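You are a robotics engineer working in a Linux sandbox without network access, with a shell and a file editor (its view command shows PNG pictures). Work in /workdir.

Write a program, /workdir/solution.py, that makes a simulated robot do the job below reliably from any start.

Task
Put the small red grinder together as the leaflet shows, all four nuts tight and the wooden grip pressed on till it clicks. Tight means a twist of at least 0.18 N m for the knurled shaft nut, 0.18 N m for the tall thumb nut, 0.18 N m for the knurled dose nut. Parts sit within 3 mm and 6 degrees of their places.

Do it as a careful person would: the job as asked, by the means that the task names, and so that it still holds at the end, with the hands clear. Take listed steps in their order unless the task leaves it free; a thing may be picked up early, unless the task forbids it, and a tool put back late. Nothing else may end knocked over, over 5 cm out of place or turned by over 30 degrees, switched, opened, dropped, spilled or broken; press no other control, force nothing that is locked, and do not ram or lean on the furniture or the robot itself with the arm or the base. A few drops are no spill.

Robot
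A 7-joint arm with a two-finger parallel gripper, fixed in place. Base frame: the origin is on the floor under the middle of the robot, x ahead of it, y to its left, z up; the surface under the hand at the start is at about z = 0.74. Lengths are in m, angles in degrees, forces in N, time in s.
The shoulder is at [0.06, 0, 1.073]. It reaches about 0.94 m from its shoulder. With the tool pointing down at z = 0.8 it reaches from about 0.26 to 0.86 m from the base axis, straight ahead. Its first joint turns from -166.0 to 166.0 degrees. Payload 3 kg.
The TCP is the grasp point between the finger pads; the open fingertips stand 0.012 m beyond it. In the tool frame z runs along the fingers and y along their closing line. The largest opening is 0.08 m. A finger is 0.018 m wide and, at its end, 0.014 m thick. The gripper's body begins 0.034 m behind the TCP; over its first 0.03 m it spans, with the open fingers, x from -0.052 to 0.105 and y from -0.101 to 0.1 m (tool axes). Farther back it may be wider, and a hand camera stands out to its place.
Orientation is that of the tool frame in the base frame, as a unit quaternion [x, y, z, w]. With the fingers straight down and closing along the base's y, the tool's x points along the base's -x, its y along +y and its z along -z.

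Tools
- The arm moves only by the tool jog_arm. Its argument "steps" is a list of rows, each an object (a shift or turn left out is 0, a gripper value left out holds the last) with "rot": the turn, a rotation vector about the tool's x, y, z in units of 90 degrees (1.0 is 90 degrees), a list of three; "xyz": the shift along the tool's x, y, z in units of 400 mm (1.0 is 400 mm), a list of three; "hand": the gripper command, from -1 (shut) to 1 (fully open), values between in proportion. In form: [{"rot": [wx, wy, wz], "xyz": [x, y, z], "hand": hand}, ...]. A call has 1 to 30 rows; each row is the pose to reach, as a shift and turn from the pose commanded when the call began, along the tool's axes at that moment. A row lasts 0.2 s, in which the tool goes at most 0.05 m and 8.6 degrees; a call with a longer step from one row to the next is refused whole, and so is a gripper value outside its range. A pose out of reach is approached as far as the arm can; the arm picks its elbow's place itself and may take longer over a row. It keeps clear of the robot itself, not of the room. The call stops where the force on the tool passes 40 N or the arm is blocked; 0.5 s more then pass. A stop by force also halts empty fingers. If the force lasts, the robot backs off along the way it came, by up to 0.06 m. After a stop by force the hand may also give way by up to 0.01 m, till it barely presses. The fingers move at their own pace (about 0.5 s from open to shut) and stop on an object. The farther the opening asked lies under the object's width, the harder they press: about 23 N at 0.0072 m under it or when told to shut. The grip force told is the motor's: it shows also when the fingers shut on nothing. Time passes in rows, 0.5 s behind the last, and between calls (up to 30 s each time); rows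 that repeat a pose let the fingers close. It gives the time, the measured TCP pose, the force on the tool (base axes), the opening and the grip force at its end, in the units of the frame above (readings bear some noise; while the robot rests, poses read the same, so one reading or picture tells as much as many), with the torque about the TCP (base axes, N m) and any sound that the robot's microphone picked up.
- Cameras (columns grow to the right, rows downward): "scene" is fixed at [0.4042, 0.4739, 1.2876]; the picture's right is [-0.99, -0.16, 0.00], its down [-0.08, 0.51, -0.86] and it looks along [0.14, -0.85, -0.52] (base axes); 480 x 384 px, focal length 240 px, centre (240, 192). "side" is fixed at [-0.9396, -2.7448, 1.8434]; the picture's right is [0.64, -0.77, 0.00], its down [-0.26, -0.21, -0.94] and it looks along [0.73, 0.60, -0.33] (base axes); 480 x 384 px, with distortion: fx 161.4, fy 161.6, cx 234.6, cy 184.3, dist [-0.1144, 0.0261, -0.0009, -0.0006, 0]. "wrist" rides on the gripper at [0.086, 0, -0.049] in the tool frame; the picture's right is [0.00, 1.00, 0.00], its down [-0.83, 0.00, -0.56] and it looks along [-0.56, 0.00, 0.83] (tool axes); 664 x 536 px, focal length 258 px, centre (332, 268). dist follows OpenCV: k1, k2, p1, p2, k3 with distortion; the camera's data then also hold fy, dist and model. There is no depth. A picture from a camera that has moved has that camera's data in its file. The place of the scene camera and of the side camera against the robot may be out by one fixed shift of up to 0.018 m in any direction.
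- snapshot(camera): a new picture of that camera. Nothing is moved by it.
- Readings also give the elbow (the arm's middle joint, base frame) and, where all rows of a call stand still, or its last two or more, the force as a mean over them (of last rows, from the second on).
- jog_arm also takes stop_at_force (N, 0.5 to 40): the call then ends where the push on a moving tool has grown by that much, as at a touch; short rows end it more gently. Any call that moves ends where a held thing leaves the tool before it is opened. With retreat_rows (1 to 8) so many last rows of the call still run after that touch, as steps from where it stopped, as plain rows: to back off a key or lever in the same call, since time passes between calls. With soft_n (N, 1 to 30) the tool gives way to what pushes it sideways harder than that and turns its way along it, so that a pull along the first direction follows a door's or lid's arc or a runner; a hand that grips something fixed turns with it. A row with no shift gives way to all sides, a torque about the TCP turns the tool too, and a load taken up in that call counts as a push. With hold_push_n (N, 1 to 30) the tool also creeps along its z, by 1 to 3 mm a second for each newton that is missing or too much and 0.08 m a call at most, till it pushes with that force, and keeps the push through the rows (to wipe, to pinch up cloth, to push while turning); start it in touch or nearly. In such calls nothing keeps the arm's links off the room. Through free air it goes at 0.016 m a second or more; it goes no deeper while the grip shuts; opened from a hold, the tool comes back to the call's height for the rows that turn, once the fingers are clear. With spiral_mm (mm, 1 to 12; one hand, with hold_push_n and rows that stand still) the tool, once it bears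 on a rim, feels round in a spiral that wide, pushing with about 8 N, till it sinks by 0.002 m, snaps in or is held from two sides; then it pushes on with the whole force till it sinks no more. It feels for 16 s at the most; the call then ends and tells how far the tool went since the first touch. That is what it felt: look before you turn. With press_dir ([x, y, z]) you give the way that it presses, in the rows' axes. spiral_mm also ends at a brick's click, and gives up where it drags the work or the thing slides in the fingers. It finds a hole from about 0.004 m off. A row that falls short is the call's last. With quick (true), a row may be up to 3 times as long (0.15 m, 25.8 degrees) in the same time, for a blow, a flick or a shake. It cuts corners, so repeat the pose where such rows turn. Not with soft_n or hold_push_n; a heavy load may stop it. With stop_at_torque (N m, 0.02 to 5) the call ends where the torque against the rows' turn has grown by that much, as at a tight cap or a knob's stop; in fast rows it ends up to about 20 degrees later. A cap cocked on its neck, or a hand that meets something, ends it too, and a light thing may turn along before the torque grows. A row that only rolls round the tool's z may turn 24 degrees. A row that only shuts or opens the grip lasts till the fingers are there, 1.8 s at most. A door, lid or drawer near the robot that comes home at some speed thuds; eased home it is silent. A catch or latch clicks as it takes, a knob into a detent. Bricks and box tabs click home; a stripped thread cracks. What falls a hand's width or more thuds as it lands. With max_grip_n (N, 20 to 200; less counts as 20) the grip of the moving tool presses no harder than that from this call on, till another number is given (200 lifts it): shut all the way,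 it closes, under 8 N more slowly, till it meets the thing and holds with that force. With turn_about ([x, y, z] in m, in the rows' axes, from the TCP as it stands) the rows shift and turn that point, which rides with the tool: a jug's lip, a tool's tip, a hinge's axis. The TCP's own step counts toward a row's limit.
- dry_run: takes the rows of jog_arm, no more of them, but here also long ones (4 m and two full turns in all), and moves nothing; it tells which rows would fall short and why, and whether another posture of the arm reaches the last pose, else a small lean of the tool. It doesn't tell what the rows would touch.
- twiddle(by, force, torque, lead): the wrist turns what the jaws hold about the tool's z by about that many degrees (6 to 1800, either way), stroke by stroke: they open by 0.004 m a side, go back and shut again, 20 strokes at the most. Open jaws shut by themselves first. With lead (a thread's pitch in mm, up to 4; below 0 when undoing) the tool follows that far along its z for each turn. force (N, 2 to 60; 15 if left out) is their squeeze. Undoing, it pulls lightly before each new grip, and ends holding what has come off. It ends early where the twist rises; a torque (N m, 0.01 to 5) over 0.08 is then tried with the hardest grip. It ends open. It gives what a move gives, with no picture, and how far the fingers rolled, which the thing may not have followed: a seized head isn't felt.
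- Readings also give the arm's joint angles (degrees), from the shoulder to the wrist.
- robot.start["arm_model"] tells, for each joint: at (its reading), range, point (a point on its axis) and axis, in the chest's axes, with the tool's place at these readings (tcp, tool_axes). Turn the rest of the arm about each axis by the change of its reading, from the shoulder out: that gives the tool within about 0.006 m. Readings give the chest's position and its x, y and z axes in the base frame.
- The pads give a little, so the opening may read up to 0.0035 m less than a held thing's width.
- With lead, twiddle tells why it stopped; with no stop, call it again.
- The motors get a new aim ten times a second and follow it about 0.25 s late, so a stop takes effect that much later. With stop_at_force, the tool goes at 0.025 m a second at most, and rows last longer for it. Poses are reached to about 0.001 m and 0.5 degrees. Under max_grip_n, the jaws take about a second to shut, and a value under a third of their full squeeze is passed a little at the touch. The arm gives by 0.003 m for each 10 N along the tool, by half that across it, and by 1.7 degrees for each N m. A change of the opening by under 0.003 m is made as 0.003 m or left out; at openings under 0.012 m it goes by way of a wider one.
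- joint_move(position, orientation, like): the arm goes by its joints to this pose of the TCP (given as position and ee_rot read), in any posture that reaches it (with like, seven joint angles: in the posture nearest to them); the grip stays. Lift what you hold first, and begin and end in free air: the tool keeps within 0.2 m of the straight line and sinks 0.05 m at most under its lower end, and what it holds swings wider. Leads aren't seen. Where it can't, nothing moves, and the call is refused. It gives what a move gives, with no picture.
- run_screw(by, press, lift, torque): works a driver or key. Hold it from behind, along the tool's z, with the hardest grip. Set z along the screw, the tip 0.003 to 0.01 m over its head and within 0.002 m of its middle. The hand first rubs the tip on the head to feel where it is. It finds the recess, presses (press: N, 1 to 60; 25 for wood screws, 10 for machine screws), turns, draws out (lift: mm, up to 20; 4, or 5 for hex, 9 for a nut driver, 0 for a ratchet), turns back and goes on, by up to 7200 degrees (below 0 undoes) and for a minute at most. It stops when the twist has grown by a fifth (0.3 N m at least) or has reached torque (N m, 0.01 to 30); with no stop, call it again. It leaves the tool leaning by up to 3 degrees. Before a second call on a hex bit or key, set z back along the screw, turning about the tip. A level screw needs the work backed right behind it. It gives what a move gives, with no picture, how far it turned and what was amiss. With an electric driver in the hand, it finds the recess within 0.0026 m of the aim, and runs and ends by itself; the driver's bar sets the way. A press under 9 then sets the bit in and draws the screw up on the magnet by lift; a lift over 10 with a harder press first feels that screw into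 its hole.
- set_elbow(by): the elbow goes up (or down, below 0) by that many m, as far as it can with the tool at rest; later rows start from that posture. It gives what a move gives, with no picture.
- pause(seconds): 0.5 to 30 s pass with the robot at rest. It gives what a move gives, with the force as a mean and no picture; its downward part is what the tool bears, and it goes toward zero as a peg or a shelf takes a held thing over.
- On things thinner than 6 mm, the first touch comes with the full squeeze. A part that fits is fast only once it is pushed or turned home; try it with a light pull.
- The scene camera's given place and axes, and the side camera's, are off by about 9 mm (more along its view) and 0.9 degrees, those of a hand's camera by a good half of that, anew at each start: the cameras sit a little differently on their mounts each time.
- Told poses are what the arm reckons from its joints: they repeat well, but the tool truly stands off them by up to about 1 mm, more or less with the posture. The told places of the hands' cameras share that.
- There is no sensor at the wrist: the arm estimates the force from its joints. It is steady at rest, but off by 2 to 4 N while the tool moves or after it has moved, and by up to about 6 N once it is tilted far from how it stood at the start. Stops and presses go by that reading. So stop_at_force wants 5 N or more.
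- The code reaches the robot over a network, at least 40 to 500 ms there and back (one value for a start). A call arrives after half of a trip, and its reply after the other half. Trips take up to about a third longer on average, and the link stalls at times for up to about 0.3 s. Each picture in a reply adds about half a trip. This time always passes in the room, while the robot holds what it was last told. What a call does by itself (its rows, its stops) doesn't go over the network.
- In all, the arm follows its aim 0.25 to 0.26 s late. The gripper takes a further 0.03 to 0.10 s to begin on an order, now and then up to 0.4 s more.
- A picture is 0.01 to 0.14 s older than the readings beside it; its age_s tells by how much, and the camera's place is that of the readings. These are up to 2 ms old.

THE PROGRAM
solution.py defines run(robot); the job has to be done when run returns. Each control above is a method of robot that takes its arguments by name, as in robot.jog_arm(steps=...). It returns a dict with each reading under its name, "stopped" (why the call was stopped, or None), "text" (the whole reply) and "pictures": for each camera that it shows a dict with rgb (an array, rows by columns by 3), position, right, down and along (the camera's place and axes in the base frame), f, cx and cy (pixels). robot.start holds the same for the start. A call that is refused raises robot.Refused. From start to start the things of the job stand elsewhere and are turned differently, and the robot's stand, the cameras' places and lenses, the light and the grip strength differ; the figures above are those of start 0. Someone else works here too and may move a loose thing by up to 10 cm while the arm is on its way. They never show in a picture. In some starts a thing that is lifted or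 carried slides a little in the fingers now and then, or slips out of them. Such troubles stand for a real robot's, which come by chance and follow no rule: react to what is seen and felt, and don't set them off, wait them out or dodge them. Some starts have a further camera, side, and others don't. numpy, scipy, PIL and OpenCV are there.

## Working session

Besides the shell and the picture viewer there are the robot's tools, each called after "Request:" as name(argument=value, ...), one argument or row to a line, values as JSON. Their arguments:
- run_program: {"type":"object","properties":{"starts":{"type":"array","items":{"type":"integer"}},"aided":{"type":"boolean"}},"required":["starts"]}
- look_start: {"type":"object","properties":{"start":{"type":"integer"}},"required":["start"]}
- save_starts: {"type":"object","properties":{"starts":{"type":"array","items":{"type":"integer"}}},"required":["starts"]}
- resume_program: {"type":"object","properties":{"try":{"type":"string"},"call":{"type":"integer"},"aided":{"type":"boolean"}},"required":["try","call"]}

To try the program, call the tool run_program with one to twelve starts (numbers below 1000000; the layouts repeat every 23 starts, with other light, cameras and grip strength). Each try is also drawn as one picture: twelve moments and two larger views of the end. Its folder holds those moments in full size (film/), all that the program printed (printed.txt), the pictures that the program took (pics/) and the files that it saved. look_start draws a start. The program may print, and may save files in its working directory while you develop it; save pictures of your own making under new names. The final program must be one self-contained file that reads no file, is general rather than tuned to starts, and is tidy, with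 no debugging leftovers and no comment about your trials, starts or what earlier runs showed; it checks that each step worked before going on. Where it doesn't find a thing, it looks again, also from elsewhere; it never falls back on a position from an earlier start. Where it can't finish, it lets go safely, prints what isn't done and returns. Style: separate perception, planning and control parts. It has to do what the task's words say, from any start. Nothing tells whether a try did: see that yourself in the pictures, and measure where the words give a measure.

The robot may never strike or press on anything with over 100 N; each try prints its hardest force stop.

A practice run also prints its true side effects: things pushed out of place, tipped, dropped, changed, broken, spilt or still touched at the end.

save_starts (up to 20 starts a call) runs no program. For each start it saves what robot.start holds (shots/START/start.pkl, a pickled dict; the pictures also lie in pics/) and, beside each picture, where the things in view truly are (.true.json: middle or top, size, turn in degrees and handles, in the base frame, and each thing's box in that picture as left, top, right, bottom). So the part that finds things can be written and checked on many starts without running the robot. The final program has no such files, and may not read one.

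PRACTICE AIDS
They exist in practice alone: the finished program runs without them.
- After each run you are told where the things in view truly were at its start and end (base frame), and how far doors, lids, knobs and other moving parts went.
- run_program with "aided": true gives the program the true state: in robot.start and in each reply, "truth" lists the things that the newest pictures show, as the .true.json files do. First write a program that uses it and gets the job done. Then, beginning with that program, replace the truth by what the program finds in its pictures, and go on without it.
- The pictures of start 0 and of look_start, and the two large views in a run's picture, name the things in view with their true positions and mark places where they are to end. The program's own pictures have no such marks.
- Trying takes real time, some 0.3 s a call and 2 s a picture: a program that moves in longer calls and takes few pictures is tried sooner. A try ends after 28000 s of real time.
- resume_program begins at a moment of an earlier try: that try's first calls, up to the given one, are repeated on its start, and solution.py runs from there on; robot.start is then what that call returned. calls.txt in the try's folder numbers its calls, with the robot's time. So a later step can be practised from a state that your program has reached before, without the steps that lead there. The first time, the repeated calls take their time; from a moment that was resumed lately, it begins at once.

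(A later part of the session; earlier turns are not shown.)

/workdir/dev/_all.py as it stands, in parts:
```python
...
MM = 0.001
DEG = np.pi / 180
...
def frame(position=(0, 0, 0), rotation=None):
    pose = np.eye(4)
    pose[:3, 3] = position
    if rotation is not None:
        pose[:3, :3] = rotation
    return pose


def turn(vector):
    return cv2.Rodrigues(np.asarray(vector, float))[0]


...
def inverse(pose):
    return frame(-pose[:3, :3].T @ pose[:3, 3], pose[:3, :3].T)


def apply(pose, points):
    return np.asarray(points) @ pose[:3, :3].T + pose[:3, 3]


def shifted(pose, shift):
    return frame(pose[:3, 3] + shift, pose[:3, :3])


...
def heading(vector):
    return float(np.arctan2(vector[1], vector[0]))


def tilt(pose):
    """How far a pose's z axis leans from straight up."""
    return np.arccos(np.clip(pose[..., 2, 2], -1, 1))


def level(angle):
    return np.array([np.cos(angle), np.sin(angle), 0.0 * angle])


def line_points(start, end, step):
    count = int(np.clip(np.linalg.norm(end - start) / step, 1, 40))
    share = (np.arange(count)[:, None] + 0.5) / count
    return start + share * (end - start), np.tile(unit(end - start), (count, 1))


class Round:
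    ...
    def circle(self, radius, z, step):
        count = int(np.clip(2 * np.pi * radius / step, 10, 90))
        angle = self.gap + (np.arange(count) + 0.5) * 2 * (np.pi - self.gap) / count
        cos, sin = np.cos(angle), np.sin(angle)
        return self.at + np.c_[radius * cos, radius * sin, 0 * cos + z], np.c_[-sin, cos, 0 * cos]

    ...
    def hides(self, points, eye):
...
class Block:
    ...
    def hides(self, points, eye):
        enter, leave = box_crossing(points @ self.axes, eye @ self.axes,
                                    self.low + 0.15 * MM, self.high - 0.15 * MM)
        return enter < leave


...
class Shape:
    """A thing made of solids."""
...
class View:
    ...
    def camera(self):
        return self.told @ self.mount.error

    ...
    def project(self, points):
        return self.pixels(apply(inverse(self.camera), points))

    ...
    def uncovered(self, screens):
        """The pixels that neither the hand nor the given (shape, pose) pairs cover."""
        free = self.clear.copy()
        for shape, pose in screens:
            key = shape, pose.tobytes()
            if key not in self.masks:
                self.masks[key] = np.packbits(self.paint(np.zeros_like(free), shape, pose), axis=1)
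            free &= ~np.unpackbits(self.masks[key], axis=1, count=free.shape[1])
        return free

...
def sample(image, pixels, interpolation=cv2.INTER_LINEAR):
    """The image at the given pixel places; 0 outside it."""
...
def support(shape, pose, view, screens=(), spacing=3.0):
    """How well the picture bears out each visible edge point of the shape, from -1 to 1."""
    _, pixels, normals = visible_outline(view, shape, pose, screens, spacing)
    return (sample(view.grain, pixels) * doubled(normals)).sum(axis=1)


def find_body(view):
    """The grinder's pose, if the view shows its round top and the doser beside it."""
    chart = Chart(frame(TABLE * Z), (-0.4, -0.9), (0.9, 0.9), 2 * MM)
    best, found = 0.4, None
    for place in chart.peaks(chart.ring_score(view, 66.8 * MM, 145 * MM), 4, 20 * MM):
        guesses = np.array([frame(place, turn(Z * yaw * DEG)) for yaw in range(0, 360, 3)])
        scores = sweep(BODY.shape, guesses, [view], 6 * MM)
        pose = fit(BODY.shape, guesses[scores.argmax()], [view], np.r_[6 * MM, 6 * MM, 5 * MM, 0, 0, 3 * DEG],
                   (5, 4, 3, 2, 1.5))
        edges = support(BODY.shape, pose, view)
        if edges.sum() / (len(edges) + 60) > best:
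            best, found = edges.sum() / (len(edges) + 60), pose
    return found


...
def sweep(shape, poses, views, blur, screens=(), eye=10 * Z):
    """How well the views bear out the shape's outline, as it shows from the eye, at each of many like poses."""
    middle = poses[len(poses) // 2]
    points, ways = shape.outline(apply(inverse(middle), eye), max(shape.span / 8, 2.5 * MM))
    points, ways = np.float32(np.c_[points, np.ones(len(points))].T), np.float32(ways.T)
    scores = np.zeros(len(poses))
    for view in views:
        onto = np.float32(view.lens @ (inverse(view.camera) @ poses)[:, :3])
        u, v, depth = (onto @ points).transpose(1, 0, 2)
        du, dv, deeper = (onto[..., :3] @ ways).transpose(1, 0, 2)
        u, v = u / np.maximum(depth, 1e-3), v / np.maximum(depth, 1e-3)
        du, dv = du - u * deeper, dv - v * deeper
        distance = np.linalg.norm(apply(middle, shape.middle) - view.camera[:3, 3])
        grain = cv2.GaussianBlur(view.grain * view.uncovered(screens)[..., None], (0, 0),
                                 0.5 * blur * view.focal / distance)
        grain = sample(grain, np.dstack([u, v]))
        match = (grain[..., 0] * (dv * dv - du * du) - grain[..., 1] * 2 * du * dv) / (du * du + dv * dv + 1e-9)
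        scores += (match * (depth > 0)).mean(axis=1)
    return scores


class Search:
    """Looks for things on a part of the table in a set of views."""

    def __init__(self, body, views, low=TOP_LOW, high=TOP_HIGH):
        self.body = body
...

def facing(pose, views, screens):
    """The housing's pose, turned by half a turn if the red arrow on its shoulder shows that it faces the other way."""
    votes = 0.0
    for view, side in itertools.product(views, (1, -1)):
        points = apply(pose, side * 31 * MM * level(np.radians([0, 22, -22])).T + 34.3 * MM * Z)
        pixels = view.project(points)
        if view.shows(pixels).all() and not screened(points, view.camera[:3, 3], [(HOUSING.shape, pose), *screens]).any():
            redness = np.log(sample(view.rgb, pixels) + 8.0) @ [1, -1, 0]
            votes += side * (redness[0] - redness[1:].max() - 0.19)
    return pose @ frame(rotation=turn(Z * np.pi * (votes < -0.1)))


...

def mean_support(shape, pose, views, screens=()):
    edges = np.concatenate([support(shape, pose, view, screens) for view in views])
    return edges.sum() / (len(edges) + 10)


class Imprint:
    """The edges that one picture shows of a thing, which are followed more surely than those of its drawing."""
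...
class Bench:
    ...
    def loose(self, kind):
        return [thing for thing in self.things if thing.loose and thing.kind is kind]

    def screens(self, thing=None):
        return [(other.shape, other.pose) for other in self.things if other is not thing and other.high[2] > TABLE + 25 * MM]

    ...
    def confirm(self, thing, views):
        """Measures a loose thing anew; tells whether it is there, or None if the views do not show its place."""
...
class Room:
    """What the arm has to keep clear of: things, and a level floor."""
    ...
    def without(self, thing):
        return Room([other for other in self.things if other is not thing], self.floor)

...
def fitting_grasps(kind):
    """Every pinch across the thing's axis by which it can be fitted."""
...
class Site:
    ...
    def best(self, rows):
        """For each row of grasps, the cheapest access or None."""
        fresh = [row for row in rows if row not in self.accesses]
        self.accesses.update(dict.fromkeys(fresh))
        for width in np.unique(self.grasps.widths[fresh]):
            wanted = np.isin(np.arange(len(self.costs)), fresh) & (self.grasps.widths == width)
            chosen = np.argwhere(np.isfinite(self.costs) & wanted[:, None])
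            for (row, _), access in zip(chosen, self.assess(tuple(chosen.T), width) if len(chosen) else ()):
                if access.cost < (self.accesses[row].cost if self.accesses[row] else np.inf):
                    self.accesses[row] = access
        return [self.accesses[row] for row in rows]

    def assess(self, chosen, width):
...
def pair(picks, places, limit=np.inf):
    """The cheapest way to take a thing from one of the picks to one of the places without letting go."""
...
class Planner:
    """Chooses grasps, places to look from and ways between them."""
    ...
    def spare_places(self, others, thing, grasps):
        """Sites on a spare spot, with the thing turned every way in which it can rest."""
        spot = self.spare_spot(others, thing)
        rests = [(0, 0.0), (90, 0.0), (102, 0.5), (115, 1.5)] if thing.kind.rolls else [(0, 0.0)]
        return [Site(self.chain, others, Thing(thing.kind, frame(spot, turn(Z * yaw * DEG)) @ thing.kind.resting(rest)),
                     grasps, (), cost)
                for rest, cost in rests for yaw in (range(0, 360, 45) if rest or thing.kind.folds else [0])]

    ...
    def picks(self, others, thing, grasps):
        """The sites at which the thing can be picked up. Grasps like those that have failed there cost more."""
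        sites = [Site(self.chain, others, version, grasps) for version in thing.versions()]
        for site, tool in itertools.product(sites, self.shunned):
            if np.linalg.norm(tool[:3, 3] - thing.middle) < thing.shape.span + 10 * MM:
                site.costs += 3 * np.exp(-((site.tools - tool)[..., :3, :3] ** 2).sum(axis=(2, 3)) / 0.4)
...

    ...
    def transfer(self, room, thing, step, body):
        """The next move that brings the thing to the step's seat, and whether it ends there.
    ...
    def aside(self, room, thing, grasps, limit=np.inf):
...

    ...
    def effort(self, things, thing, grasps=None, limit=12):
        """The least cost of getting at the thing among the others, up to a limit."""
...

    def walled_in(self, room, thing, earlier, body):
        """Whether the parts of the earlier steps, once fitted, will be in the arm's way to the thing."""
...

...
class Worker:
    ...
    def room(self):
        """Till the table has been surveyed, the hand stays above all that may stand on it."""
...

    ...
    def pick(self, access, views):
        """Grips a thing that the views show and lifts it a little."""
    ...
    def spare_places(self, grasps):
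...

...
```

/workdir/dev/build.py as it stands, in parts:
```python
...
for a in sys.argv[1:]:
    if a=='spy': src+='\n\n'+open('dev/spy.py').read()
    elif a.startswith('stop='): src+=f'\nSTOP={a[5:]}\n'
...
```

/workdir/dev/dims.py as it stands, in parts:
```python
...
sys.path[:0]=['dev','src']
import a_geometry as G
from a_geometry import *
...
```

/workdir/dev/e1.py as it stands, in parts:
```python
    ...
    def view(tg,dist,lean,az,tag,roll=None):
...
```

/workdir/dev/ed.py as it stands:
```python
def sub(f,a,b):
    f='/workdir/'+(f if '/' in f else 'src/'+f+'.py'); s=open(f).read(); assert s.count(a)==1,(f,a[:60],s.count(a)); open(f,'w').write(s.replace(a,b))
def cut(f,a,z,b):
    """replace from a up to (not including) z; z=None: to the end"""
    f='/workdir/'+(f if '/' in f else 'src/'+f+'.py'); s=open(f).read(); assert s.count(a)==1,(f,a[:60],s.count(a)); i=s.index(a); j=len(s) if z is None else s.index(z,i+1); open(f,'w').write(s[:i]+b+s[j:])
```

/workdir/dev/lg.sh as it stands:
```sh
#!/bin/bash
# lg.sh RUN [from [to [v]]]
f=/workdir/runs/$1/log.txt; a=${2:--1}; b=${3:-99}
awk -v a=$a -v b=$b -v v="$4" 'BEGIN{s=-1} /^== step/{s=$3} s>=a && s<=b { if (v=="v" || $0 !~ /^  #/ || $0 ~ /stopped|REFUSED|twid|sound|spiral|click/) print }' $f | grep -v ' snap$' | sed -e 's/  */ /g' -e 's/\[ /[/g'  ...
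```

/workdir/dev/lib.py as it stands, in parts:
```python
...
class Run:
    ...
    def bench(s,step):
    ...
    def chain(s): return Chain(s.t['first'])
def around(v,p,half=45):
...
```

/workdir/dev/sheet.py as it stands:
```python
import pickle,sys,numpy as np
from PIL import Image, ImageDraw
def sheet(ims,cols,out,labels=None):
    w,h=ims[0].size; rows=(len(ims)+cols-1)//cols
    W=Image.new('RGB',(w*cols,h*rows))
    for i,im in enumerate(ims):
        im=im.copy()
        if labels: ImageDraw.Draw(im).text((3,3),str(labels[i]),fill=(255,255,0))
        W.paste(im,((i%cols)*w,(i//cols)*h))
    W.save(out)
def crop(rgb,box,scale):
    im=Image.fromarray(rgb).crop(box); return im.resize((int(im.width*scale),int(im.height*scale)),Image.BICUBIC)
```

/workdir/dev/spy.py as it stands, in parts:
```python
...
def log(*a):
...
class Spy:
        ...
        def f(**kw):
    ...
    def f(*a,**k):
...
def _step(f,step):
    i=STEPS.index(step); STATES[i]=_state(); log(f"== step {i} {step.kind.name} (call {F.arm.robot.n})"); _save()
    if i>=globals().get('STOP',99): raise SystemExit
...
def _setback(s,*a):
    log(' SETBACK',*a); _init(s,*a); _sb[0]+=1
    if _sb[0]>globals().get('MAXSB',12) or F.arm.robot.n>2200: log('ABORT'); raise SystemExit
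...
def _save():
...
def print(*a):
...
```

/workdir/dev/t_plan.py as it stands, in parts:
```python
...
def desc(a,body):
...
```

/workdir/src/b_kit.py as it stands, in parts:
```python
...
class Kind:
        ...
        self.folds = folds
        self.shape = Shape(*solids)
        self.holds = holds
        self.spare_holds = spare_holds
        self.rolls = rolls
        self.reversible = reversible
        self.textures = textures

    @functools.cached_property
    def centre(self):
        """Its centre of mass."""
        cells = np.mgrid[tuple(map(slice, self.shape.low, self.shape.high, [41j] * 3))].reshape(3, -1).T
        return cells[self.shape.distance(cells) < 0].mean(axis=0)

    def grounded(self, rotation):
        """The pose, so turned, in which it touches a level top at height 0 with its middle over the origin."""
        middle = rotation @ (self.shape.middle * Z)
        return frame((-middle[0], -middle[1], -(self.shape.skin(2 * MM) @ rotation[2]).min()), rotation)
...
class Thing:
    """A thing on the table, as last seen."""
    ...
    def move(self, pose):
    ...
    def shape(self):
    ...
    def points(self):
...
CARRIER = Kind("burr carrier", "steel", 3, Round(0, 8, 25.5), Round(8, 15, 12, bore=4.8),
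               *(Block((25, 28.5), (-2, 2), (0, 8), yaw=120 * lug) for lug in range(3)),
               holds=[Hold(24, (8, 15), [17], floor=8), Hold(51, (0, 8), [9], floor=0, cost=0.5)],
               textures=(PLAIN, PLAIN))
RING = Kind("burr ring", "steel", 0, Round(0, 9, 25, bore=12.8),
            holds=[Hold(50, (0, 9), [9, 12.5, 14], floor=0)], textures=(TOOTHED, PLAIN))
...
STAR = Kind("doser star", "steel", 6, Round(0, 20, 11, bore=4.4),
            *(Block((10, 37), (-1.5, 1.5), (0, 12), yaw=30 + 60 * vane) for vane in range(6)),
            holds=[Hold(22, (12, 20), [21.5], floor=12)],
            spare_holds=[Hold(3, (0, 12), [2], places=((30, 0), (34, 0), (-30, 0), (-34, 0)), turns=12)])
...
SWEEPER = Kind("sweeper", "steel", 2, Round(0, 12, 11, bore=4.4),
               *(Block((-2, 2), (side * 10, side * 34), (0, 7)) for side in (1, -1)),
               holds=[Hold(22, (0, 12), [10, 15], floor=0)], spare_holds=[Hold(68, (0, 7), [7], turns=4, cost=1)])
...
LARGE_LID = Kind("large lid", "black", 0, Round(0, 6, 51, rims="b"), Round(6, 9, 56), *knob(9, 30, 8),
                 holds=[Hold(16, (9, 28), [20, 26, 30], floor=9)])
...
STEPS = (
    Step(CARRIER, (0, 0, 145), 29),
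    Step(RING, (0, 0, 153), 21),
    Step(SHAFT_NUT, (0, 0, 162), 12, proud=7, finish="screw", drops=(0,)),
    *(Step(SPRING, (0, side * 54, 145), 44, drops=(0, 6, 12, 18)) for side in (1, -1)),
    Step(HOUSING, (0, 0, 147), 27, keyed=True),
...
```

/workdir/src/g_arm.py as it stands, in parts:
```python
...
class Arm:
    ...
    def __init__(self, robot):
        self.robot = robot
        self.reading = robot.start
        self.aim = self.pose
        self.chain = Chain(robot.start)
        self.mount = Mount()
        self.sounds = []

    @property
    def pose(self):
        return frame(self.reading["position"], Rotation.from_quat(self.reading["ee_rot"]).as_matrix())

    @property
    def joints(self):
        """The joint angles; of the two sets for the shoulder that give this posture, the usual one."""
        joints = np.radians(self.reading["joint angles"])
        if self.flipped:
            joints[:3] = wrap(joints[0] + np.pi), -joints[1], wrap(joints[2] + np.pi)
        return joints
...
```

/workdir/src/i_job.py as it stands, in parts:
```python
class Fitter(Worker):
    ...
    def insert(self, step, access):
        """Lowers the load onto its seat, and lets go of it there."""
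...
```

View /workdir/runs/022_start117/film.png

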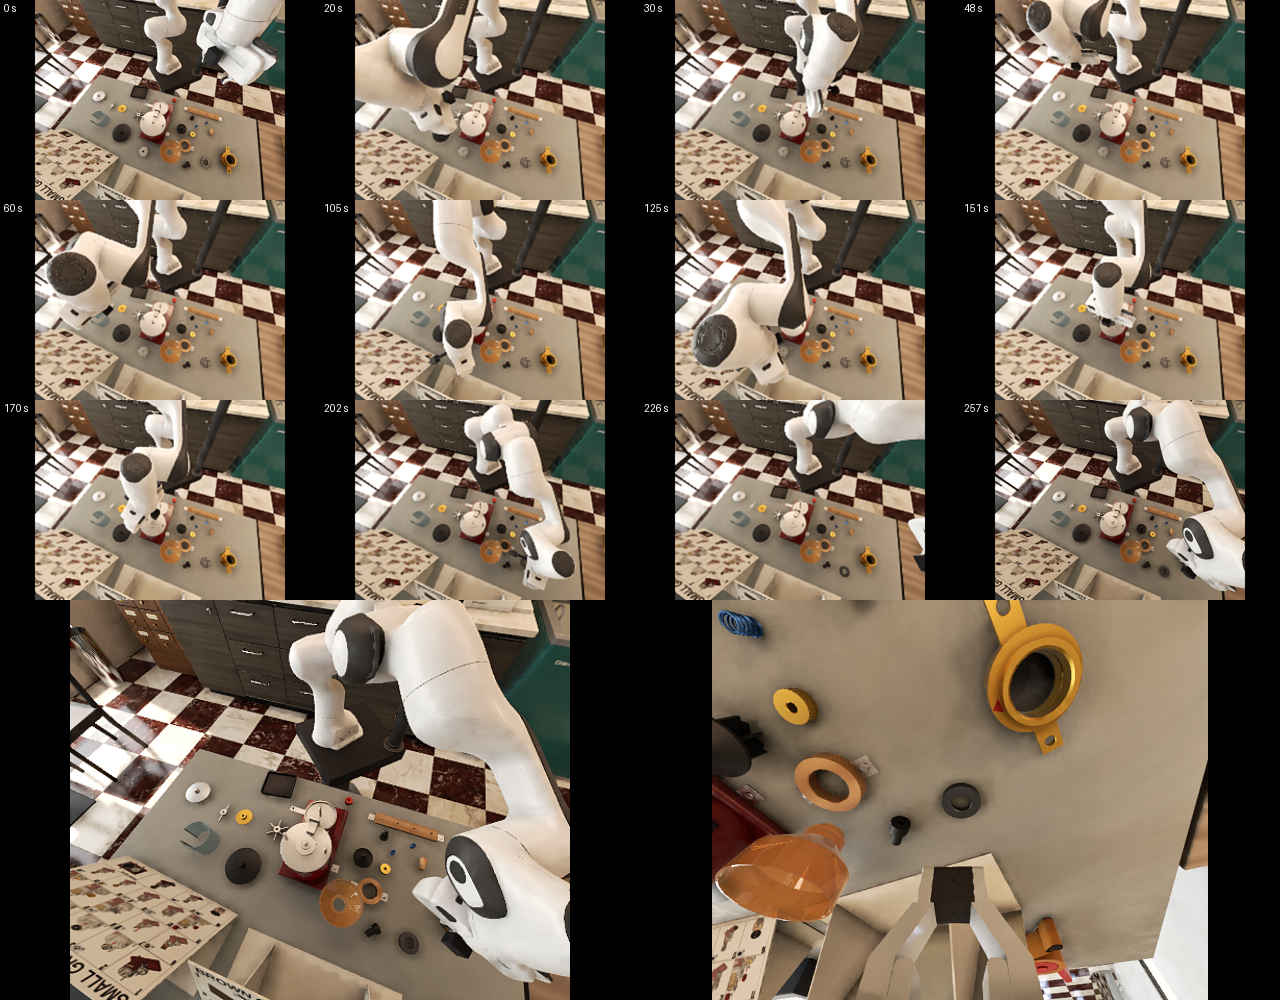

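```bash
cd /workdir && cat > dev/t_mem.py <<'E'
from lib import *
import resource,faulthandler; faulthandler.enable()
mem=lambda:resource.getrusage(resource.RUSAGE_SELF).ru_maxrss//1024
R=Run('022_start117'); b=R.bench(1); P=Planner(R.chain()); th=b.loose(RING)[0]
th.move(shifted(th.pose,[0,0,9*MM])@frame(rotation=turn(X*np.pi)))
for name in ('freeing','detour','righting','clearing'):
    def w(name=name,f=getattr(Planner,name)):
        def g(*a,**k):
            t=time.time(); r=f(*a,**k); print(name,r is not None,f'{time.time()-t:.0f}s',mem(),'MB',flush=True); return r
        return g
    setattr(Planner,name,w())
print(mem()); mv,direct=P.transfer(Room(b.things),th,STEPS[1],R.body); print(mv and mv.cost,direct,mem())
E
timeout 550 python3 dev/t_mem.py; cat /sys/fs/cgroup/memory.max 2>/dev/null; cat /sys/fs/cgroup/memory.events 2>/dev/null; ulimit -a | grep -i -E 'mem|time'
```

```text
87
freeing False 0s 122 MB
detour False 0s 122 MB
righting True 7s 920 MB
45.502927284159234 False 920
real-time non-blocking time  (microseconds, -R) unlimited
max locked memory           (kbytes, -l) 8192
max memory size             (kbytes, -m) unlimited
real-time priority                  (-r) 0
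cpu time                   (seconds, -t) unlimited
virtual memory              (kbytes, -v) unlimited
```

```bash
cd /workdir && stat -c '%y %n' runs/022_*/printed.txt runs/022_*/log.txt | cut -c12-19,36- | paste - - - - ; python3 - <<'E'
import sys; sys.path.insert(0,'dev')
from ed import *
sub('f_plan','''            for (row, _), access in zip(chosen, self.assess(tuple(chosen.T), width) if len(chosen) else ()):
                if access.cost < (self.accesses[row].cost if self.accesses[row] else np.inf):
                    self.accesses[row] = access
''','''            for batch in (chosen[first:first + 200] for first in range(0, len(chosen), 200)):
                for (row, _), access in zip(batch, self.assess(tuple(batch.T), width)):
                    if access.cost < (self.accesses[row].cost if self.accesses[row] else np.inf):
                        self.accesses[row] = access
''')
sub('dev/spy.py','''log(f"== step {i} {step.kind.name} (call {F.arm.robot.n})")''','''log(f"== step {i} {step.kind.name} (call {F.arm.robot.n}) {__import__('resource').getrusage(0).ru_maxrss//1024}MB")''')
sub('dev/spy.py','''log(' SETBACK',*a); ''','''log(' SETBACK',*a); _save(); ''')
E
timeout 550 python3 dev/t_mem.py
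```

```text
01:22:45 runs/022_start115/printed.txt	01:22:45 runs/022_start116/printed.txt	01:21:58 runs/022_start117/printed.txt	01:22:17 runs/022_start118/printed.txt
01:21:58 runs/022_start119/printed.txt	01:22:18 runs/022_start120/printed.txt	02:11:38 runs/022_start121/printed.txt	01:22:44 runs/022_start122/printed.txt
01:22:20 runs/022_start123/printed.txt	02:05:10 runs/022_start124/printed.txt	01:21:58 runs/022_start125/printed.txt	01:21:58 runs/022_start126/printed.txt
02:09:18 runs/022_start115/log.txt	02:10:00 runs/022_start116/log.txt	01:27:34 runs/022_start117/log.txt	02:04:02 runs/022_start118/log.txt
02:11:46 runs/022_start119/log.txt	02:01:11 runs/022_start120/log.txt	02:11:38 runs/022_start121/log.txt	02:03:10 runs/022_start122/log.txt
02:07:07 runs/022_start123/log.txt	02:05:10 runs/022_start124/log.txt	01:58:19 runs/022_start125/log.txt	02:01:24 runs/022_start126/log.txt
87
freeing False 0s 123 MB
detour False 0s 123 MB
righting True 6s 181 MB
45.502927284159234 False 181
```

```bash
cd /workdir && sed -i 's/022_start117/022_start118/' dev/t_mem2.py && timeout 570 python3 dev/t_mem2.py
```

```text
start peak 107 now 106 1s
views peak 127 now 124 1s
calib peak 356 now 258 2s
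easels peak 356 now 317 3s
search peak 356 now 355 20s
rummage burr ring peak 356 now 356 25s
rummage doser star peak 358 now 358 42s
rummage burr housing peak 489 now 334 83s
del peak 489 now 334 83s
plans peak 489 now 341 153s
```

```bash
cd /workdir && python3 - <<'E'
import sys; sys.path.insert(0,'dev')
from ed import *
sub('c_view','''    @functools.cached_property
    def tones(self):''','''    @property
    @functools.lru_cache(maxsize=6)
    def tones(self):''')
sub('c_view','''    for shape, pose in screens:
        local = inverse(pose)
        hidden |= shape.hides(apply(local, points), apply(local, eye))
''','''    for (shape, pose), some in itertools.product(screens, batches(len(points), 4000)):
        local = inverse(pose)
        hidden[some] |= shape.hides(apply(local, points[some]), apply(local, eye))
''')
sub('a_geometry','''def line_points(''','''def batches(count, size):
    """Slices that take so many items a few at a time, which spares memory."""
    return [slice(first, first + size) for first in range(0, count, size)]


def line_points(''')
sub('f_plan','''for batch in (chosen[first:first + 200] for first in range(0, len(chosen), 200)):
                for (row, _), access in zip(batch, self.assess(tuple(batch.T), width)):''','''for some in batches(len(chosen), 150):
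                for (row, _), access in zip(chosen[some], self.assess(tuple(chosen[some].T), width)):''')
cut('d_find','''        onto = np.float32(view.lens''','''    return scores''','''        distance = np.linalg.norm(apply(middle, shape.middle) - view.camera[:3, 3])
        blurry = cv2.GaussianBlur(view.grain * view.uncovered(screens)[..., None], (0, 0),
                                  0.5 * blur * view.focal / distance)
        for some in batches(len(poses), 500):
            onto = np.float32(view.lens @ (inverse(view.camera) @ poses[some])[:, :3])
            u, v, depth = (onto @ points).transpose(1, 0, 2)
            du, dv, deeper = (onto[..., :3] @ ways).transpose(1, 0, 2)
            u, v = u / np.maximum(depth, 1e-3), v / np.maximum(depth, 1e-3)
            du, dv = du - u * deeper, dv - v * deeper
            grain = sample(blurry, np.dstack([u, v]))
            match = (grain[..., 0] * (dv * dv - du * du) - grain[..., 1] * 2 * du * dv) / (du * du + dv * dv + 1e-9)
            scores[some] += (match * (depth > 0)).mean(axis=1)
''')
E
timeout 570 python3 dev/t_mem2.py
```

```text
start peak 107 now 106 1s
views peak 127 now 124 1s
calib peak 191 now 191 2s
easels peak 230 now 230 3s
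search peak 287 now 287 21s
rummage burr ring peak 320 now 298 27s
rummage doser star peak 321 now 292 44s
rummage burr housing peak 321 now 296 86s
del peak 321 now 296 86s
plans peak 370 now 315 158s
```

```bash
cd /workdir && cat > dev/t_early.py <<'E'
from lib import *
for run in sys.argv[1:]:
    R=Run(run); b=R.bench(0); P=Planner(R.chain()); room=Room(b.things); fixed=[t for t in b.things if not t.loose]
    for i,step in enumerate(STEPS):
        for th in b.loose(step.kind):
            later=P.effort(fixed+[Thing(s.kind,R.body@s.seat) for s in STEPS[:i]],th)
            if later>3.5:
                mv=P.aside(room,th,fitting_grasps(th.kind))
                print(run,th.kind.name,(apply(inverse(R.body),th.middle)*1000).round(),f'later {later:.1f} now {P.effort(fixed,th):.1f}',P.walled_in(room,th,STEPS[:i],R.body),mv and round(mv.pick.cost,1),flush=True)
E
python3 dev/t_early.py 022_start121 018_start98; grep -a -m3 -n 'plan\|grip' runs/018_start98/log.txt | cut -c1-200
```

```text
022_start121 thumb nut [-79.  17.  10.] later 12.0 now 12.0 False None
022_start121 thumb nut [-79.  17.  10.] later 12.0 now 12.0 False None
022_start121 large lid [-143.   34.   14.] later 12.0 now 6.2 True None
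35: search 0.5 15s found ['grounds tray[189 166   7]', 'large lid[-142   33   14]', 'hopper[ -85 -141   49]', 'doser glass[-44 318  40]', 'small lid[152 329  16]', 'burr housing[ -49 -437   25]', 'rin
36: search 0.3 4s found ['rack[ 211 -246   10]', 'wooden grip[ 101 -269   14]', 'spring[ 155 -344   10]'] missing ['thumb nut']
90: grip large lid s0.40 n197 o16.8 d[-0.5  0.6 -0.6] r[-0. -0. -0.] TRUTH off[-0.9 -0.9  0.2] tilt0 yaw-165
```

```bash
cd /workdir && cat > dev/t.py <<'E'
from lib import *
from t_plan import desc
for run in ('022_start121','018_start98'):
    R=Run(run); b=R.bench(0); P=Planner(R.chain()); room=Room(b.things); th=b.loose(LARGE_LID)[0]
    if run.startswith('018'): th.move(R.body@inverse(R0.body)@pose0)
    else: R0=R; pose0=th.pose
    print(run,P.chain.shoulder,th.middle,'effort all',P.effort(b.things,th,limit=40),[(t.kind.name,(apply(inverse(R.body),t.middle)*1000).round(),round(tilt(t.pose)/DEG)) for t in b.things if np.linalg.norm(t.middle-th.middle)<0.25])
    g=fitting_grasps(LARGE_LID); s=P.picks(room.without(th),th,g)[0]; acc=sorted([a for a in s.best(list(range(len(g.costs)))) if a],key=lambda a:a.cost)
    print(len(acc),[desc(a,R.body)+str(np.degrees(a.joints).round()) for a in acc[:4]])
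    pl=P.spare_places(room.without(th),th,g); print(apply(inverse(R.body),pl[0].thing.middle)*1000, pair([s],pl) is not None)
    for o in b.things:
        if o.loose and o is not th and np.linalg.norm(o.middle-th.middle)<0.25: print(' without',o.kind.name,P.effort([t for t in b.things if t is not o],th,limit=40))
E
python3 dev/t.py
```

```text
022_start121 [0.06  0.    1.073] [ 0.867 -0.014  0.754] effort all 40 [('grinder body', array([62.,  2., 95.]), 0), ('large lid', array([-143.,   34.,   14.]), 0), ('hopper', array([ -86., -142.,   50.]), 1), ('doser star', array([ 53., 156.,  11.]), 0), ('sweeper', array([-53., 145.,   6.]), 0), ('thumb nut', array([-79.,  17.,  10.]), 89)]
0 []
[196. 500.  15.] False
 without hopper 40
 without doser star 40
 without sweeper 40
 without thumb nut 6.221186759126678
018_start98 [0.06  0.    1.073] [ 0.867 -0.017  0.754] effort all 6.299376810472904 [('grinder body', array([62.,  1., 95.]), 0), ('hopper', array([ -87., -142.,   50.]), 1), ('doser star', array([ 53., 157.,  10.]), 0), ('sweeper', array([-54., 142.,   6.]), 0), ('large lid', array([-143.,   34.,   14.]), 0)]
2 ['c6.3 lean5 o7[  -1.   73.    0.   46.    0.   56. -180.]', 'c7.8 lean5 o7[  -1.   74.    0.   45.    0.   56. -180.]']
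[196. 500.  15.] True
 without hopper 6.299376810472904
 without doser star 6.299376810472904
 without sweeper 6.299376810472904
```

```bash
cd /workdir && W=200 dev/lg.sh 022_start122 0 0; echo; W=180 dev/lg.sh 022_start119 11 11; grep -a -h 'inspect doser star\|inspect sweeper\|inspect burr carrier' runs/022_*/log.txt | sed 's/  */ /g; s/\[ /[/g; s/inspect//; s/TRUTH.*tilt/t/' | sort | cut -c1-100
```

```text
== step 0 burr carrier (call 53)
 confirm hopper True s0.65 n2 d[1.1 -3.7 1.2] r[0.6 -0.1 0.] TRUTH off[2.5 -2.2 0.5] tilt0 yaw-360
 plan 0s burr carrier direct 1.9 [c0.0 lean0 w24 o37 t0 at[55.2 -370.1 7.8] q[44 52 0 86 0 41 -45]] -> [c1.0 lean0 w24 o37 t0 at[1.5 0. 152.5] q[12 18 0 121 0 41 -28]]
 confirm burr carrier True s0.70 n3 d[0. -0.3 0.3] r[-0.2 -0. 0.1] TRUTH off[0.1 1.3 -1.] tilt0 yaw-251
 grip burr carrier s0.47 n422 o22.3 d[-0.2 -0.1 -0.1] r[-0. 0. -1.6] TRUTH off[-0.1 1.5 -0.1] tilt0 yaw-251
 track s0.66 TRUTH off[1. 1.4 -1.1] tilt0 yaw-305
 inspect burr carrier s0.55 d[-0.1 0. 0.5] r[-0.1 0. -5.8] TRUTH off[1.5 0.4 -1.] tilt0 yaw-304
 inspect burr carrier s0.55 d[-0.1 0.1 0.3] r[0. -0.3 -5.7] TRUTH off[1.5 0.3 -0.8] tilt0 yaw-304
 SETBACK the burr carrier does not sit right
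 inspect burr carrier s0.51 d[0.1 0. 0.1] r[-0. -0. -0.7] TRUTH off[1.4 0.3 -0.9] tilt0 yaw-304
 plan 0s burr carrier direct 2.9 [c1.0 lean0 w24 o37 t0 at[1.4 -0.1 152.9] q[12 18 0 121 0 42 -22]] -> [c1.0 lean0 w24 o37 t0 at[1.5 0. 152.5] q[12 18 0 121 0 41 -28]]
 inspect burr carrier s0.49 d[-0.2 -0.1 -0.1] r[0.1 0.4 1.4] TRUTH off[1.6 0.4 -0.9] tilt0 yaw-304
 inspect burr carrier s0.51 d[0.2 0.1 0.2] r[-0. -0.3 0.1] TRUTH off[1.4 0.3 -1.] tilt0 yaw-304
 confirm burr carrier True s0.82 n3 d[-0.2 -0.1 0.2] r[0. 0.3 0.1] TRUTH off[1.4 0.3 -1.] tilt0 yaw-304
 grip burr carrier s0.35 n450 o22.6 d[-0.1 0. -0.] r[0.1 0. -1.9] TRUTH off[1.3 1.5 -1.] tilt0 yaw-306
 track s0.60 TRUTH off[0.8 1.8 -0.6] tilt1 yaw-303
 #113 [18, 6] t205 [0. -0.5 167.3] l0 F[-1.1 -0.6 -1.1] o22.6 g31 q[9 18 3 121 -1 42 -25] stopped in row 18 (force)
 inspect burr carrier s0.56 d[-0.4 -0.4 0.4] r[-0.1 -0. -2.9] TRUTH off[0.7 0.7 -0.9] tilt0 yaw-303

== step 11 dose nut (call 527)
 plan 0s dose nut direct 0.0 [c0.0 lean0 w28 o41 t0 at[108.6 366.8 9.2] q[12 35 0 122 0 23 -48]] -> [c0.0 lean0 w28 o41 t0 at[112. -0. 162.] q[53 3 0 142 0 35 -22]]
 confirm dose nut True s1.22 n3 d[-0.1 -0.4 0.3] r[0. 0.2 -0.] TRUTH off[0.7 0.2 -0.1] tilt0 yaw-75
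 grip dose nut s0.69 n341 o27.4 d[-0.1 0.2 0.] r[0. 0. -0.] TRUTH off[0.7 0.2 -0.1] tilt0 yaw-75
 #545 [17] t1397 [90.6 63.8 196.5] l0 F[0.5 1.1 -0.1] o0.0 g16 q[33 2 12 138 -1 40 -26] heard: thud stopped in row 15: the held thing left the tool; the commanded pose is now the m
 SETBACK the dose nut has slipped
 search 0.5 0s found [] missing ['dose nut']
 suspects dose nut 6s ['[119 104 12]t92']
 match s0.97 (array([119.3, 103.5, 13.4]), 't90', '')
 search 0.3 0s found [] missing []
 plan 15s grounds tray ASIDE 0.1 [c0.1 lean1 w2 o16 t1 at[196.8 173.3 8.1] q[25 25 -1 144 -1 10 -18]] -> [c0.0 lean0 w2 o16 t0 at[52. -372. 7.8] q[84 62 0 69 0 50 -51]]
 confirm grounds tray True s1.13 n3 d[0.5 -0.6 0.1] r[0.4 0.3 0.] TRUTH off[1.5 0.1 0.1] tilt0 yaw-2
 grip grounds tray s0.75 n437 o2.2 d[-0. 0.1 0.2] r[0.3 0.1 0.] TRUTH off[1.4 0.5 0.1] tilt0 yaw-2
 SETBACK the arm was stopped on its way
 track s0.83 SLID d[-1.3 0. 6.3] r[-0.2 -5.9 -0.2] TRUTH off[0.8 -0. -0.1] tilt8 yaw0
 track s0.85 TRUTH off[-0.2 0.3 -1.1] tilt2 yaw90
 plan 9s dose nut ASIDE 6.3 [c6.3 lean40 w18 o31BS t90 at[119.2 103.6 13.4] q[19 29 12 135 73 35 27]] -> [c0.0 lean0 w18 o31 t90 at[100. 252. 14.] q[23 30 0 131 0 18 -46]]
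 confirm dose nut True s0.94 n3 d[-0.2 0.3 0.6] r[-0. 0.1 -0.1] TRUTH off[0.8 0.9 -0.2] tilt90 yaw160
 grip dose nut s0.00 n16 o17.9 d[-0. 0.8 -0.] r[0. 0. -0.] TRUTH off[1.6 0.6 -0.2] tilt90 yaw159
 track s0.25 TRUTH off[0.1 0.4 -0.3] tilt90 yaw-66
 SETBACK the dose nut has shifted in the fingers
 track s0.28 SLID d[-6. 0.2 -9.5] r[0.1 -3. -0.] TRUTH off[6.3 0.4 -9.] tilt90 yaw-90
 SETBACK the dose nut has shifted in the fingers
 search 0.5 0s found [] missing ['dose nut']
 match s0.79 (array([96.3, 253. , 13.4]), 't89', '')
 match s0.57 (array([97.6, 252.3, 12.3]), 't27', '')
 match s0.80 (array([96.3, 253.1, 13.2]), 't90', '')
 match s0.80 (array([96.3, 253. , 13.3]), 't91', '')
 match s0.57 (array([96.7, 252.9, 12.4]), 't149', '')
 suspects dose nut 4s ['[96 253 13]t91']
 match s1.08 (array([96.7, 252.5, 13.3]), 't91', 'TRUTH off[1.3 0.3 -0.3] tilt90 yaw-60')
 search 0.3 0s found [] missing []
 plan 6s dose nut ASIDE 10.1 [c0.8 lean24 w28 o41 t90 at[96.6 252.6 12.9] q[16 37 4 115 15 49 -156]] -> [c9.3 lean42 w28 o41 t24 at[164. 324. 13.9] q[23 43 -4 105 -15 71 -16]]
 confirm dose nut True s1.04 n3 d[0.5 -0.1 0.4] r[-0.1 -0.5 -0.4] TRUTH off[1. -0.1 -0.1] tilt90 yaw-60
 grip dose nut s0.62 n476 o25.5 d[-0.1 0.2 -0.2] r[-0. 0.1 -0.] TRUTH off[0.9 -0.1 -0.4] tilt90 yaw-60
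 track s0.63 SLID d[-0.3 0.1 1.5] r[-0. -0.6 -0.] TRUTH off[0.1 -0. -0.6] tilt27 yaw-114
 #727 [13, 5] t1782 [161.5 324.4 19.] l42 F[2.9 0.9 -0.7] o25.5 g28 q[30 43 -11 105 -10 71 -20] stopped in row 13 (force)
 search 0.5 0s found [] missing ['dose nut']
 match s1.11 (array([154.5, 324.7, 8.7]), 't0', '')
 match s1.11 (array([154.5, 324.7, 8.7]), 't1', '')
 match s1.11 (array([154.5, 324.7, 8.7]), 't0', '')
 match s1.11 (array([154.6, 324.6, 8.8]), 't179', '')
 match s1.11 (array([154.5, 324.7, 8.7]), 't0', '')
 match s1.10 (array([154.5, 324.7, 8.7]), 't179', '')
 suspects dose nut 4s ['[155 325 9]t0']
 match s1.24 (array([154.5, 324.5, 9.1]), 't0', 'TRUTH off[1. -0.6 -0.1] tilt0 yaw-112')
 search 0.3 0s found [] missing []
 plan 0s dose nut direct 0.0 [c0.0 lean0 w28 o41 t0 at[154.7 324.4 8.9] q[13 29 0 135 0 15 -47]] -> [c0.0 lean0 w28 o41 t0 at[112. -0. 162.] q[53 3 0 142 0 35 -22]]
 confirm dose nut True s1.20 n3 d[-0.3 -0.7 0.6] r[0. 0. 0.] TRUTH off[1.1 -0.4 -0.1] tilt0 yaw-112
 grip dose nut s0.67 n351 o27.2 d[-0. 0.3 0.1] r[0. 0.1 0.] TRUTH off[1.1 0.2 -0.] tilt0 yaw-112
 track s0.90 
 #771 [5, 6] t1858 [111.4 0.3 168.9] l0 F[0.1 1.1 2.1] o27.2 g28 q[36 4 16 142 -2 35 -21] stopped in row 5 (force)
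 inspect dose nut s0.76 d[0.1 -0.1 0.6] r[-0.3 -0.2 -0.] TRUTH off[1. 0.5 -0.6] tilt0 yaw-98
 #784 twid[1800, 20, 0.3, np.float64(1.25)] t1939 [112.1 0.7 170.4] l1 F[-0.5 1. 0.5] o42.0 g0 q[32 3 20 142 -1 34 99] fingers rolled: 1020.0 strokes: 7
 #785 twid[1800, 20, 0.3, np.float64(1.25)] t2007 [112. 0. 166.1] l0 F[-1.1 0.5 0.4] o41.7 g0 q[31 4 21 142 -3 35 100] fingers rolled: 1080.0 strokes: 7
 #786 twid[1800, 20, 0.3, np.float64(1.25)] t2073 [112.7 0.6 166.3] l0 F[0. -0.6 0.6] o39.8 g0 q[110 6 -56 142 9 35 119] fingers rolled: 721.0 strokes: 7
 #787 twid[1800, 20, 0.3, np.float64(1.25)] t2092 [112.2 0.8 166.3] l0 F[-0.8 -0.1 1.] o40.3 g0 q[85 4 -32 142 4 34 -54] fingers rolled: 1.0 strokes: 2 stopped: the twist at the wr
 inspect dose nut s0.84 d[0.1 -0. -0.1] r[0.1 -0.1 -0.] TRUTH off[1. 0.5 0.1] tilt0 yaw-93
  burr carrier s0.39 d[-0.2 0.3 0.3] r[0.2 -0.2 -2.5] t0 yaw47
  burr carrier s0.46 d[-0.6 -0.5 0.4] r[-0.8 0.3 1.9] t0 yaw-59
  burr carrier s0.49 d[-0.2 -0.1 -0.1] r[0.1 0.4 1.4] t0 yaw-304
  burr carrier s0.51 d[-0. -0.3 0.1] r[0. -0.5 -0.8] t0 yaw120
  burr carrier s0.51 d[0.1 0. 0.1] r[-0. -0. -0.7] t0 yaw-304
  burr carrier s0.51 d[0.2 0.1 0.2] r[-0. -0.3 0.1] t0 yaw-304
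  burr carrier s0.53 d[-0.6 -0.3 0.5] r[-0.3 0.3 0.6] t0 yaw-34
  burr carrier s0.53 d[0.2 -0.5 0.4] r[0. -0.1 3.1] t0 yaw59
  burr carrier s0.54 d[-0.2 0.1 0.5] r[0.1 0. -1.2] t0 yaw-1
  burr carrier s0.54 d[-0.4 -0.1 0.5] r[-0.1 -0.4 0.5] t0 yaw182
  burr carrier s0.55 d[-0.1 0. 0.5] r[-0.1 0. -5.8] t0 yaw-304
  burr carrier s0.55 d[-0.1 0.1 0.3] r[0. -0.3 -5.7] t0 yaw-304
  burr carrier s0.55 d[-0.2 0.1 0.4] r[-0.2 0.3 0.2] t0 yaw1
  burr carrier s0.55 d[-0.7 -0. 0.1] r[0.4 -0.1 -1.3] t0 yaw-121
  burr carrier s0.56 d[-0.4 -0.2 0.3] r[-0.2 -0.2 -1.2] t0 yaw-361
  burr carrier s0.56 d[-0.4 -0.4 0.4] r[-0.1 -0. -2.9] t0 yaw-303
  burr carrier s0.58 d[0.2 -0.2 0.4] r[0. -0. 0.3] t0 yaw-239
  doser star s0.33 d[0.2 0.2 -0.3] r[0.2 -0.1 7.1] t0 yaw-287
  doser star s0.37 d[0.4 -0. -1.5] r[-1.8 -1.5 9.1] t0 yaw-287
  doser star s0.56 d[-0.2 -0.2 0.1] r[-0.8 0.6 -0.1] t0 yaw60
  doser star s0.60 d[-0.3 0.4 -0.2] r[0. -0.1 0.6] t0 yaw-120
  doser star s0.60 d[-0.7 0.3 -0.2] r[0.9 0.9 -0.8] t0 yaw-61
  doser star s0.60 d[0.4 0.5 0. ] r[-0.4 -0. 0.4] t0 yaw60
  doser star s0.60 d[0.5 0.2 -0.3] r[-0.4 -0.1 0.2] t0 yaw-60
  doser star s0.61 d[-0.4 -0.4 -0.2] r[0. 0.6 0.1] t0 yaw-120
  doser star s0.61 d[-0.7 -0. -0.1] r[0.2 0. 0.6] t0 yaw61
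  doser star s0.61 d[-0.8 -0.2 -0.1] r[-0. 0.6 -0.4] t0 yaw-121
  doser star s0.63 d[-0.5 -0.4 -0.1] r[0. 0.2 0.2] t0 yaw-420
  doser star s0.65 d[-0.1 0.2 -0.2] r[0.1 0.4 0.2] t0 yaw-120
  sweeper s0.67 d[-0.7 0.1 0.4] r[0. -0.2 -0.6] t0 yaw179
  sweeper s0.70 d[0.1 0.2 0.5] r[-0. 0.2 4.7] t0 yaw185
  sweeper s0.70 d[0.2 0.2 0.2] r[0.2 -0.3 -0.5] t0 yaw180
  sweeper s0.70 d[0.3 0.7 0.2] r[0.1 -0.5 0.6] t0 yaw181
  sweeper s0.71 d[0.3 -0.4 0.4] r[0. -0.6 -0.1] t0 yaw-180
  sweeper s0.72 d[-0.3 0.2 0.3] r[-0. -0.7 -0.6] t0 yaw-1
  sweeper s0.73 d[-0.1 -0.2 0. ] r[0.1 -0.1 0.1] t0 yaw-180
  sweeper s0.73 d[0.1 0.5 0.2] r[0.1 0.1 -0.1] t0 yaw0
  sweeper s0.74 d[0.1 -0.6 0.2] r[-0. -0.4 0.4] t0 yaw0
  sweeper s0.76 d[-0.5 0.1 -0. ] r[0.1 -0.1 0.8] t0 yaw-179
```

```bash
cd /workdir && cat > dev/t.py <<'E'
from lib import *
ims=[];labs=[]
for run in ('022_start122','022_start118','022_start119','022_start120','022_start123','022_start126'):
    R=Run(run); L=open(f'runs/{run}/log.txt').read().split('\n'); i0=[i for i,l in enumerate(L) if l.startswith('== step 0')][0]
    i1=[i for i,l in enumerate(L) if i>i0 and 'grip burr carrier' in l][0]
    sn=[int(l.split('#')[1].split()[0]) for l in L[i0:i1] if l.endswith('snap')]
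    th=R.bench(0).loose(CARRIER)[0]
    for n in (sn[-4],sn[-2]):
        v=R.view(n); t=[t for t in v.truth if t['name']=='burr carrier'][0]
        T=frame(np.r_[th.pose[:3,3]],turn(Z*t['yaw']*DEG)); half=int(36*MM*v.focal/np.linalg.norm(v.camera[:3,3]-th.middle))
        box=around(v,th.middle,half); s=250/(2*half); im=np.array(crop(v.rgb,box,s).resize((250,250)))
        for ang,col in ((0,(0,255,0)),):
            p=(v.project(apply(T,np.array([[33*MM*np.cos(ang),33*MM*np.sin(ang),8*MM]])))[0]-box[:2])*s; cv2.circle(im,tuple(p.astype(int)),4,col,-1)
        for k in range(3):
            p=(v.project(apply(th.pose,np.array([33*MM*level(k*120*DEG)+8*MM*Z])))[0]-box[:2])*s; cv2.circle(im,tuple(p.astype(int)),2,(255,0,0),-1)
        ims.append(Image.fromarray(im)); labs.append(run[-3:])
sheet(ims,6,'v/car.png',labs)
E
python3 dev/t.py
```

```text
(no output)
```

View /workdir/v/car.png

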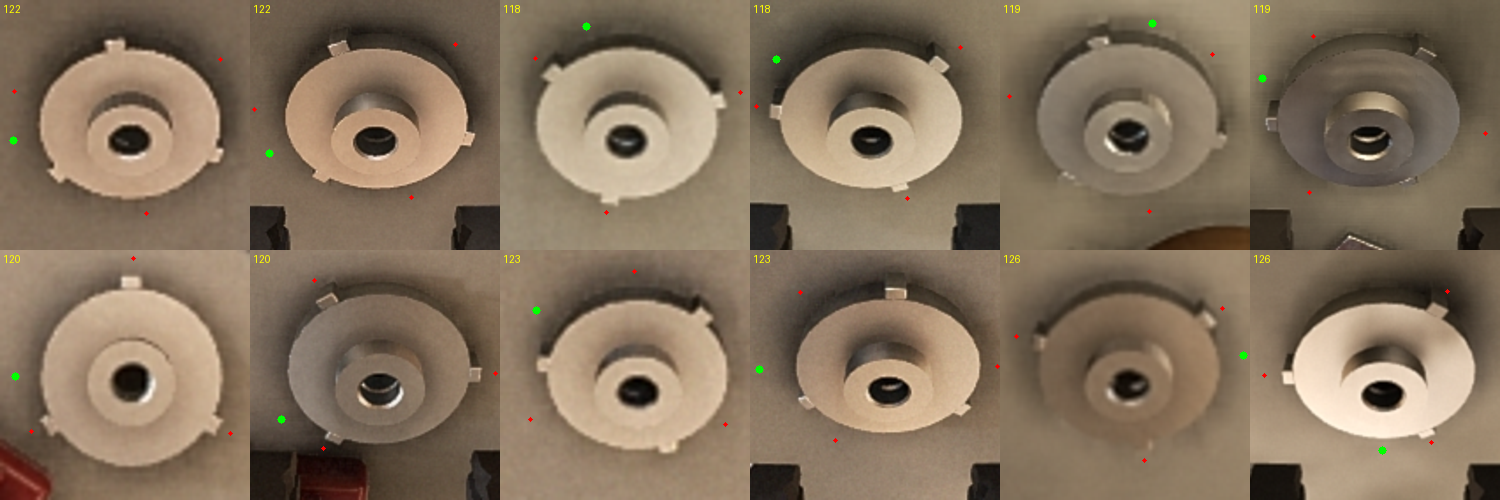

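```bash
cd /workdir && python3 - <<'E'
import sys; sys.path.insert(0,'dev')
from ed import *
sub('d_find','''def facing(pose, views, screens):''','''def aligned(kind, pose, views, screens=()):
    """The pose turned about the thing's own axis to where its lugs, vanes or blades show best."""
    if kind.folds < 2:
        return pose
    marks = Shape(*(solid for solid in kind.shape.solids if isinstance(solid, Block)))
    spins = np.arange(-180, 180, 2.5 * kind.folds) / kind.folds
    poses = [pose @ frame(rotation=turn(Z * spin * DEG)) for spin in spins]
    scores = [mean_support(marks, spun, views, [(kind.shape, spun), *screens], 1.5) for spun in poses]
    return poses[np.argmax(scores + 0.06 * (spins == 0))]


def facing(pose, views, screens):''')
sub('d_know','''def mean_support(shape, pose, views, screens=()):
    edges = np.concatenate([support(shape, pose, view, screens) for view in views])
    return edges.sum() / (len(edges) + 10)


''','')
sub('d_find','''def find_body(view):''','''def mean_support(shape, pose, views, screens=(), spacing=3.0):
    edges = np.concatenate([support(shape, pose, view, screens, spacing) for view in views])
    return edges.sum() / (len(edges) + 10)


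def find_body(view):''')
E
cat > dev/t_spin.py <<'E'
from lib import *
N={'burr carrier':(CARRIER,0,'burr carrier',-90),'doser star':(STAR,8,'doser star',-90),'sweeper':(SWEEPER,10,'doser sweeper',-90)}
for name,(kind,step,tn,off) in N.items():
  out=[];T=0
  for run in sorted(r[5:] for r in glob.glob('runs/022_*')+glob.glob('runs/018_*') if '117' not in r):
    R=Run(run); L=open(f'runs/{run}/log.txt').read().split('\n')
    if step not in R.states: continue
    i0=[i for i,l in enumerate(L) if l.startswith(f'== step {step} ')][0]
    sn=[int(l.split('#')[1].split()[0]) for l in L[i0:] if l.endswith('snap')][:2]
    b=R.bench(step); th=b.loose(kind)[0]; vs=[R.view(n) for n in sn]; t=[t for t in vs[1].truth if t['name']==tn]
    if not t or not b.confirm(th,vs): continue
    f=360/kind.folds; err=lambda p:round((heading(p[:3,0])/DEG-t[0]['yaw']-off+f/2)%f-f/2)
    t0=time.time(); p=aligned(kind,th.pose,vs,b.screens(th)); T=time.time()-t0; out.append(f'{err(th.pose)}>{err(p)}')
  print(name,f'{T:.1f}s',*out,flush=True)
E
python3 dev/t_spin.py
```

```text
burr carrier 0.1s 49>-1 0>0 -59>1 -1>-1 0>0 -58>2 0>0 -26>1 -54>1 1>1 -2>-2 0>0 0>0 -55>0 1>1 -59>1 -1>-1 -1>-1 60>60 34>-11 -1>-1 56>-2 0>0
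doser star 0.2s 0>0 1>1 0>0 0>0 -1>-1 0>0 -1>-1 -1>-1 0>0 0>0 -1>-1 1>1 -1>-1 0>0 0>0 0>0 0>0 0>0 0>0 -1>-1 0>0 0>0 0>0
sweeper 0.2s 0>0 1>1 1>1 0>0 0>0 0>0 -1>-1 0>0 0>0 0>0 0>0 0>0 0>0 0>0 0>0 0>0 0>0 0>0 0>0 0>0 0>0
```

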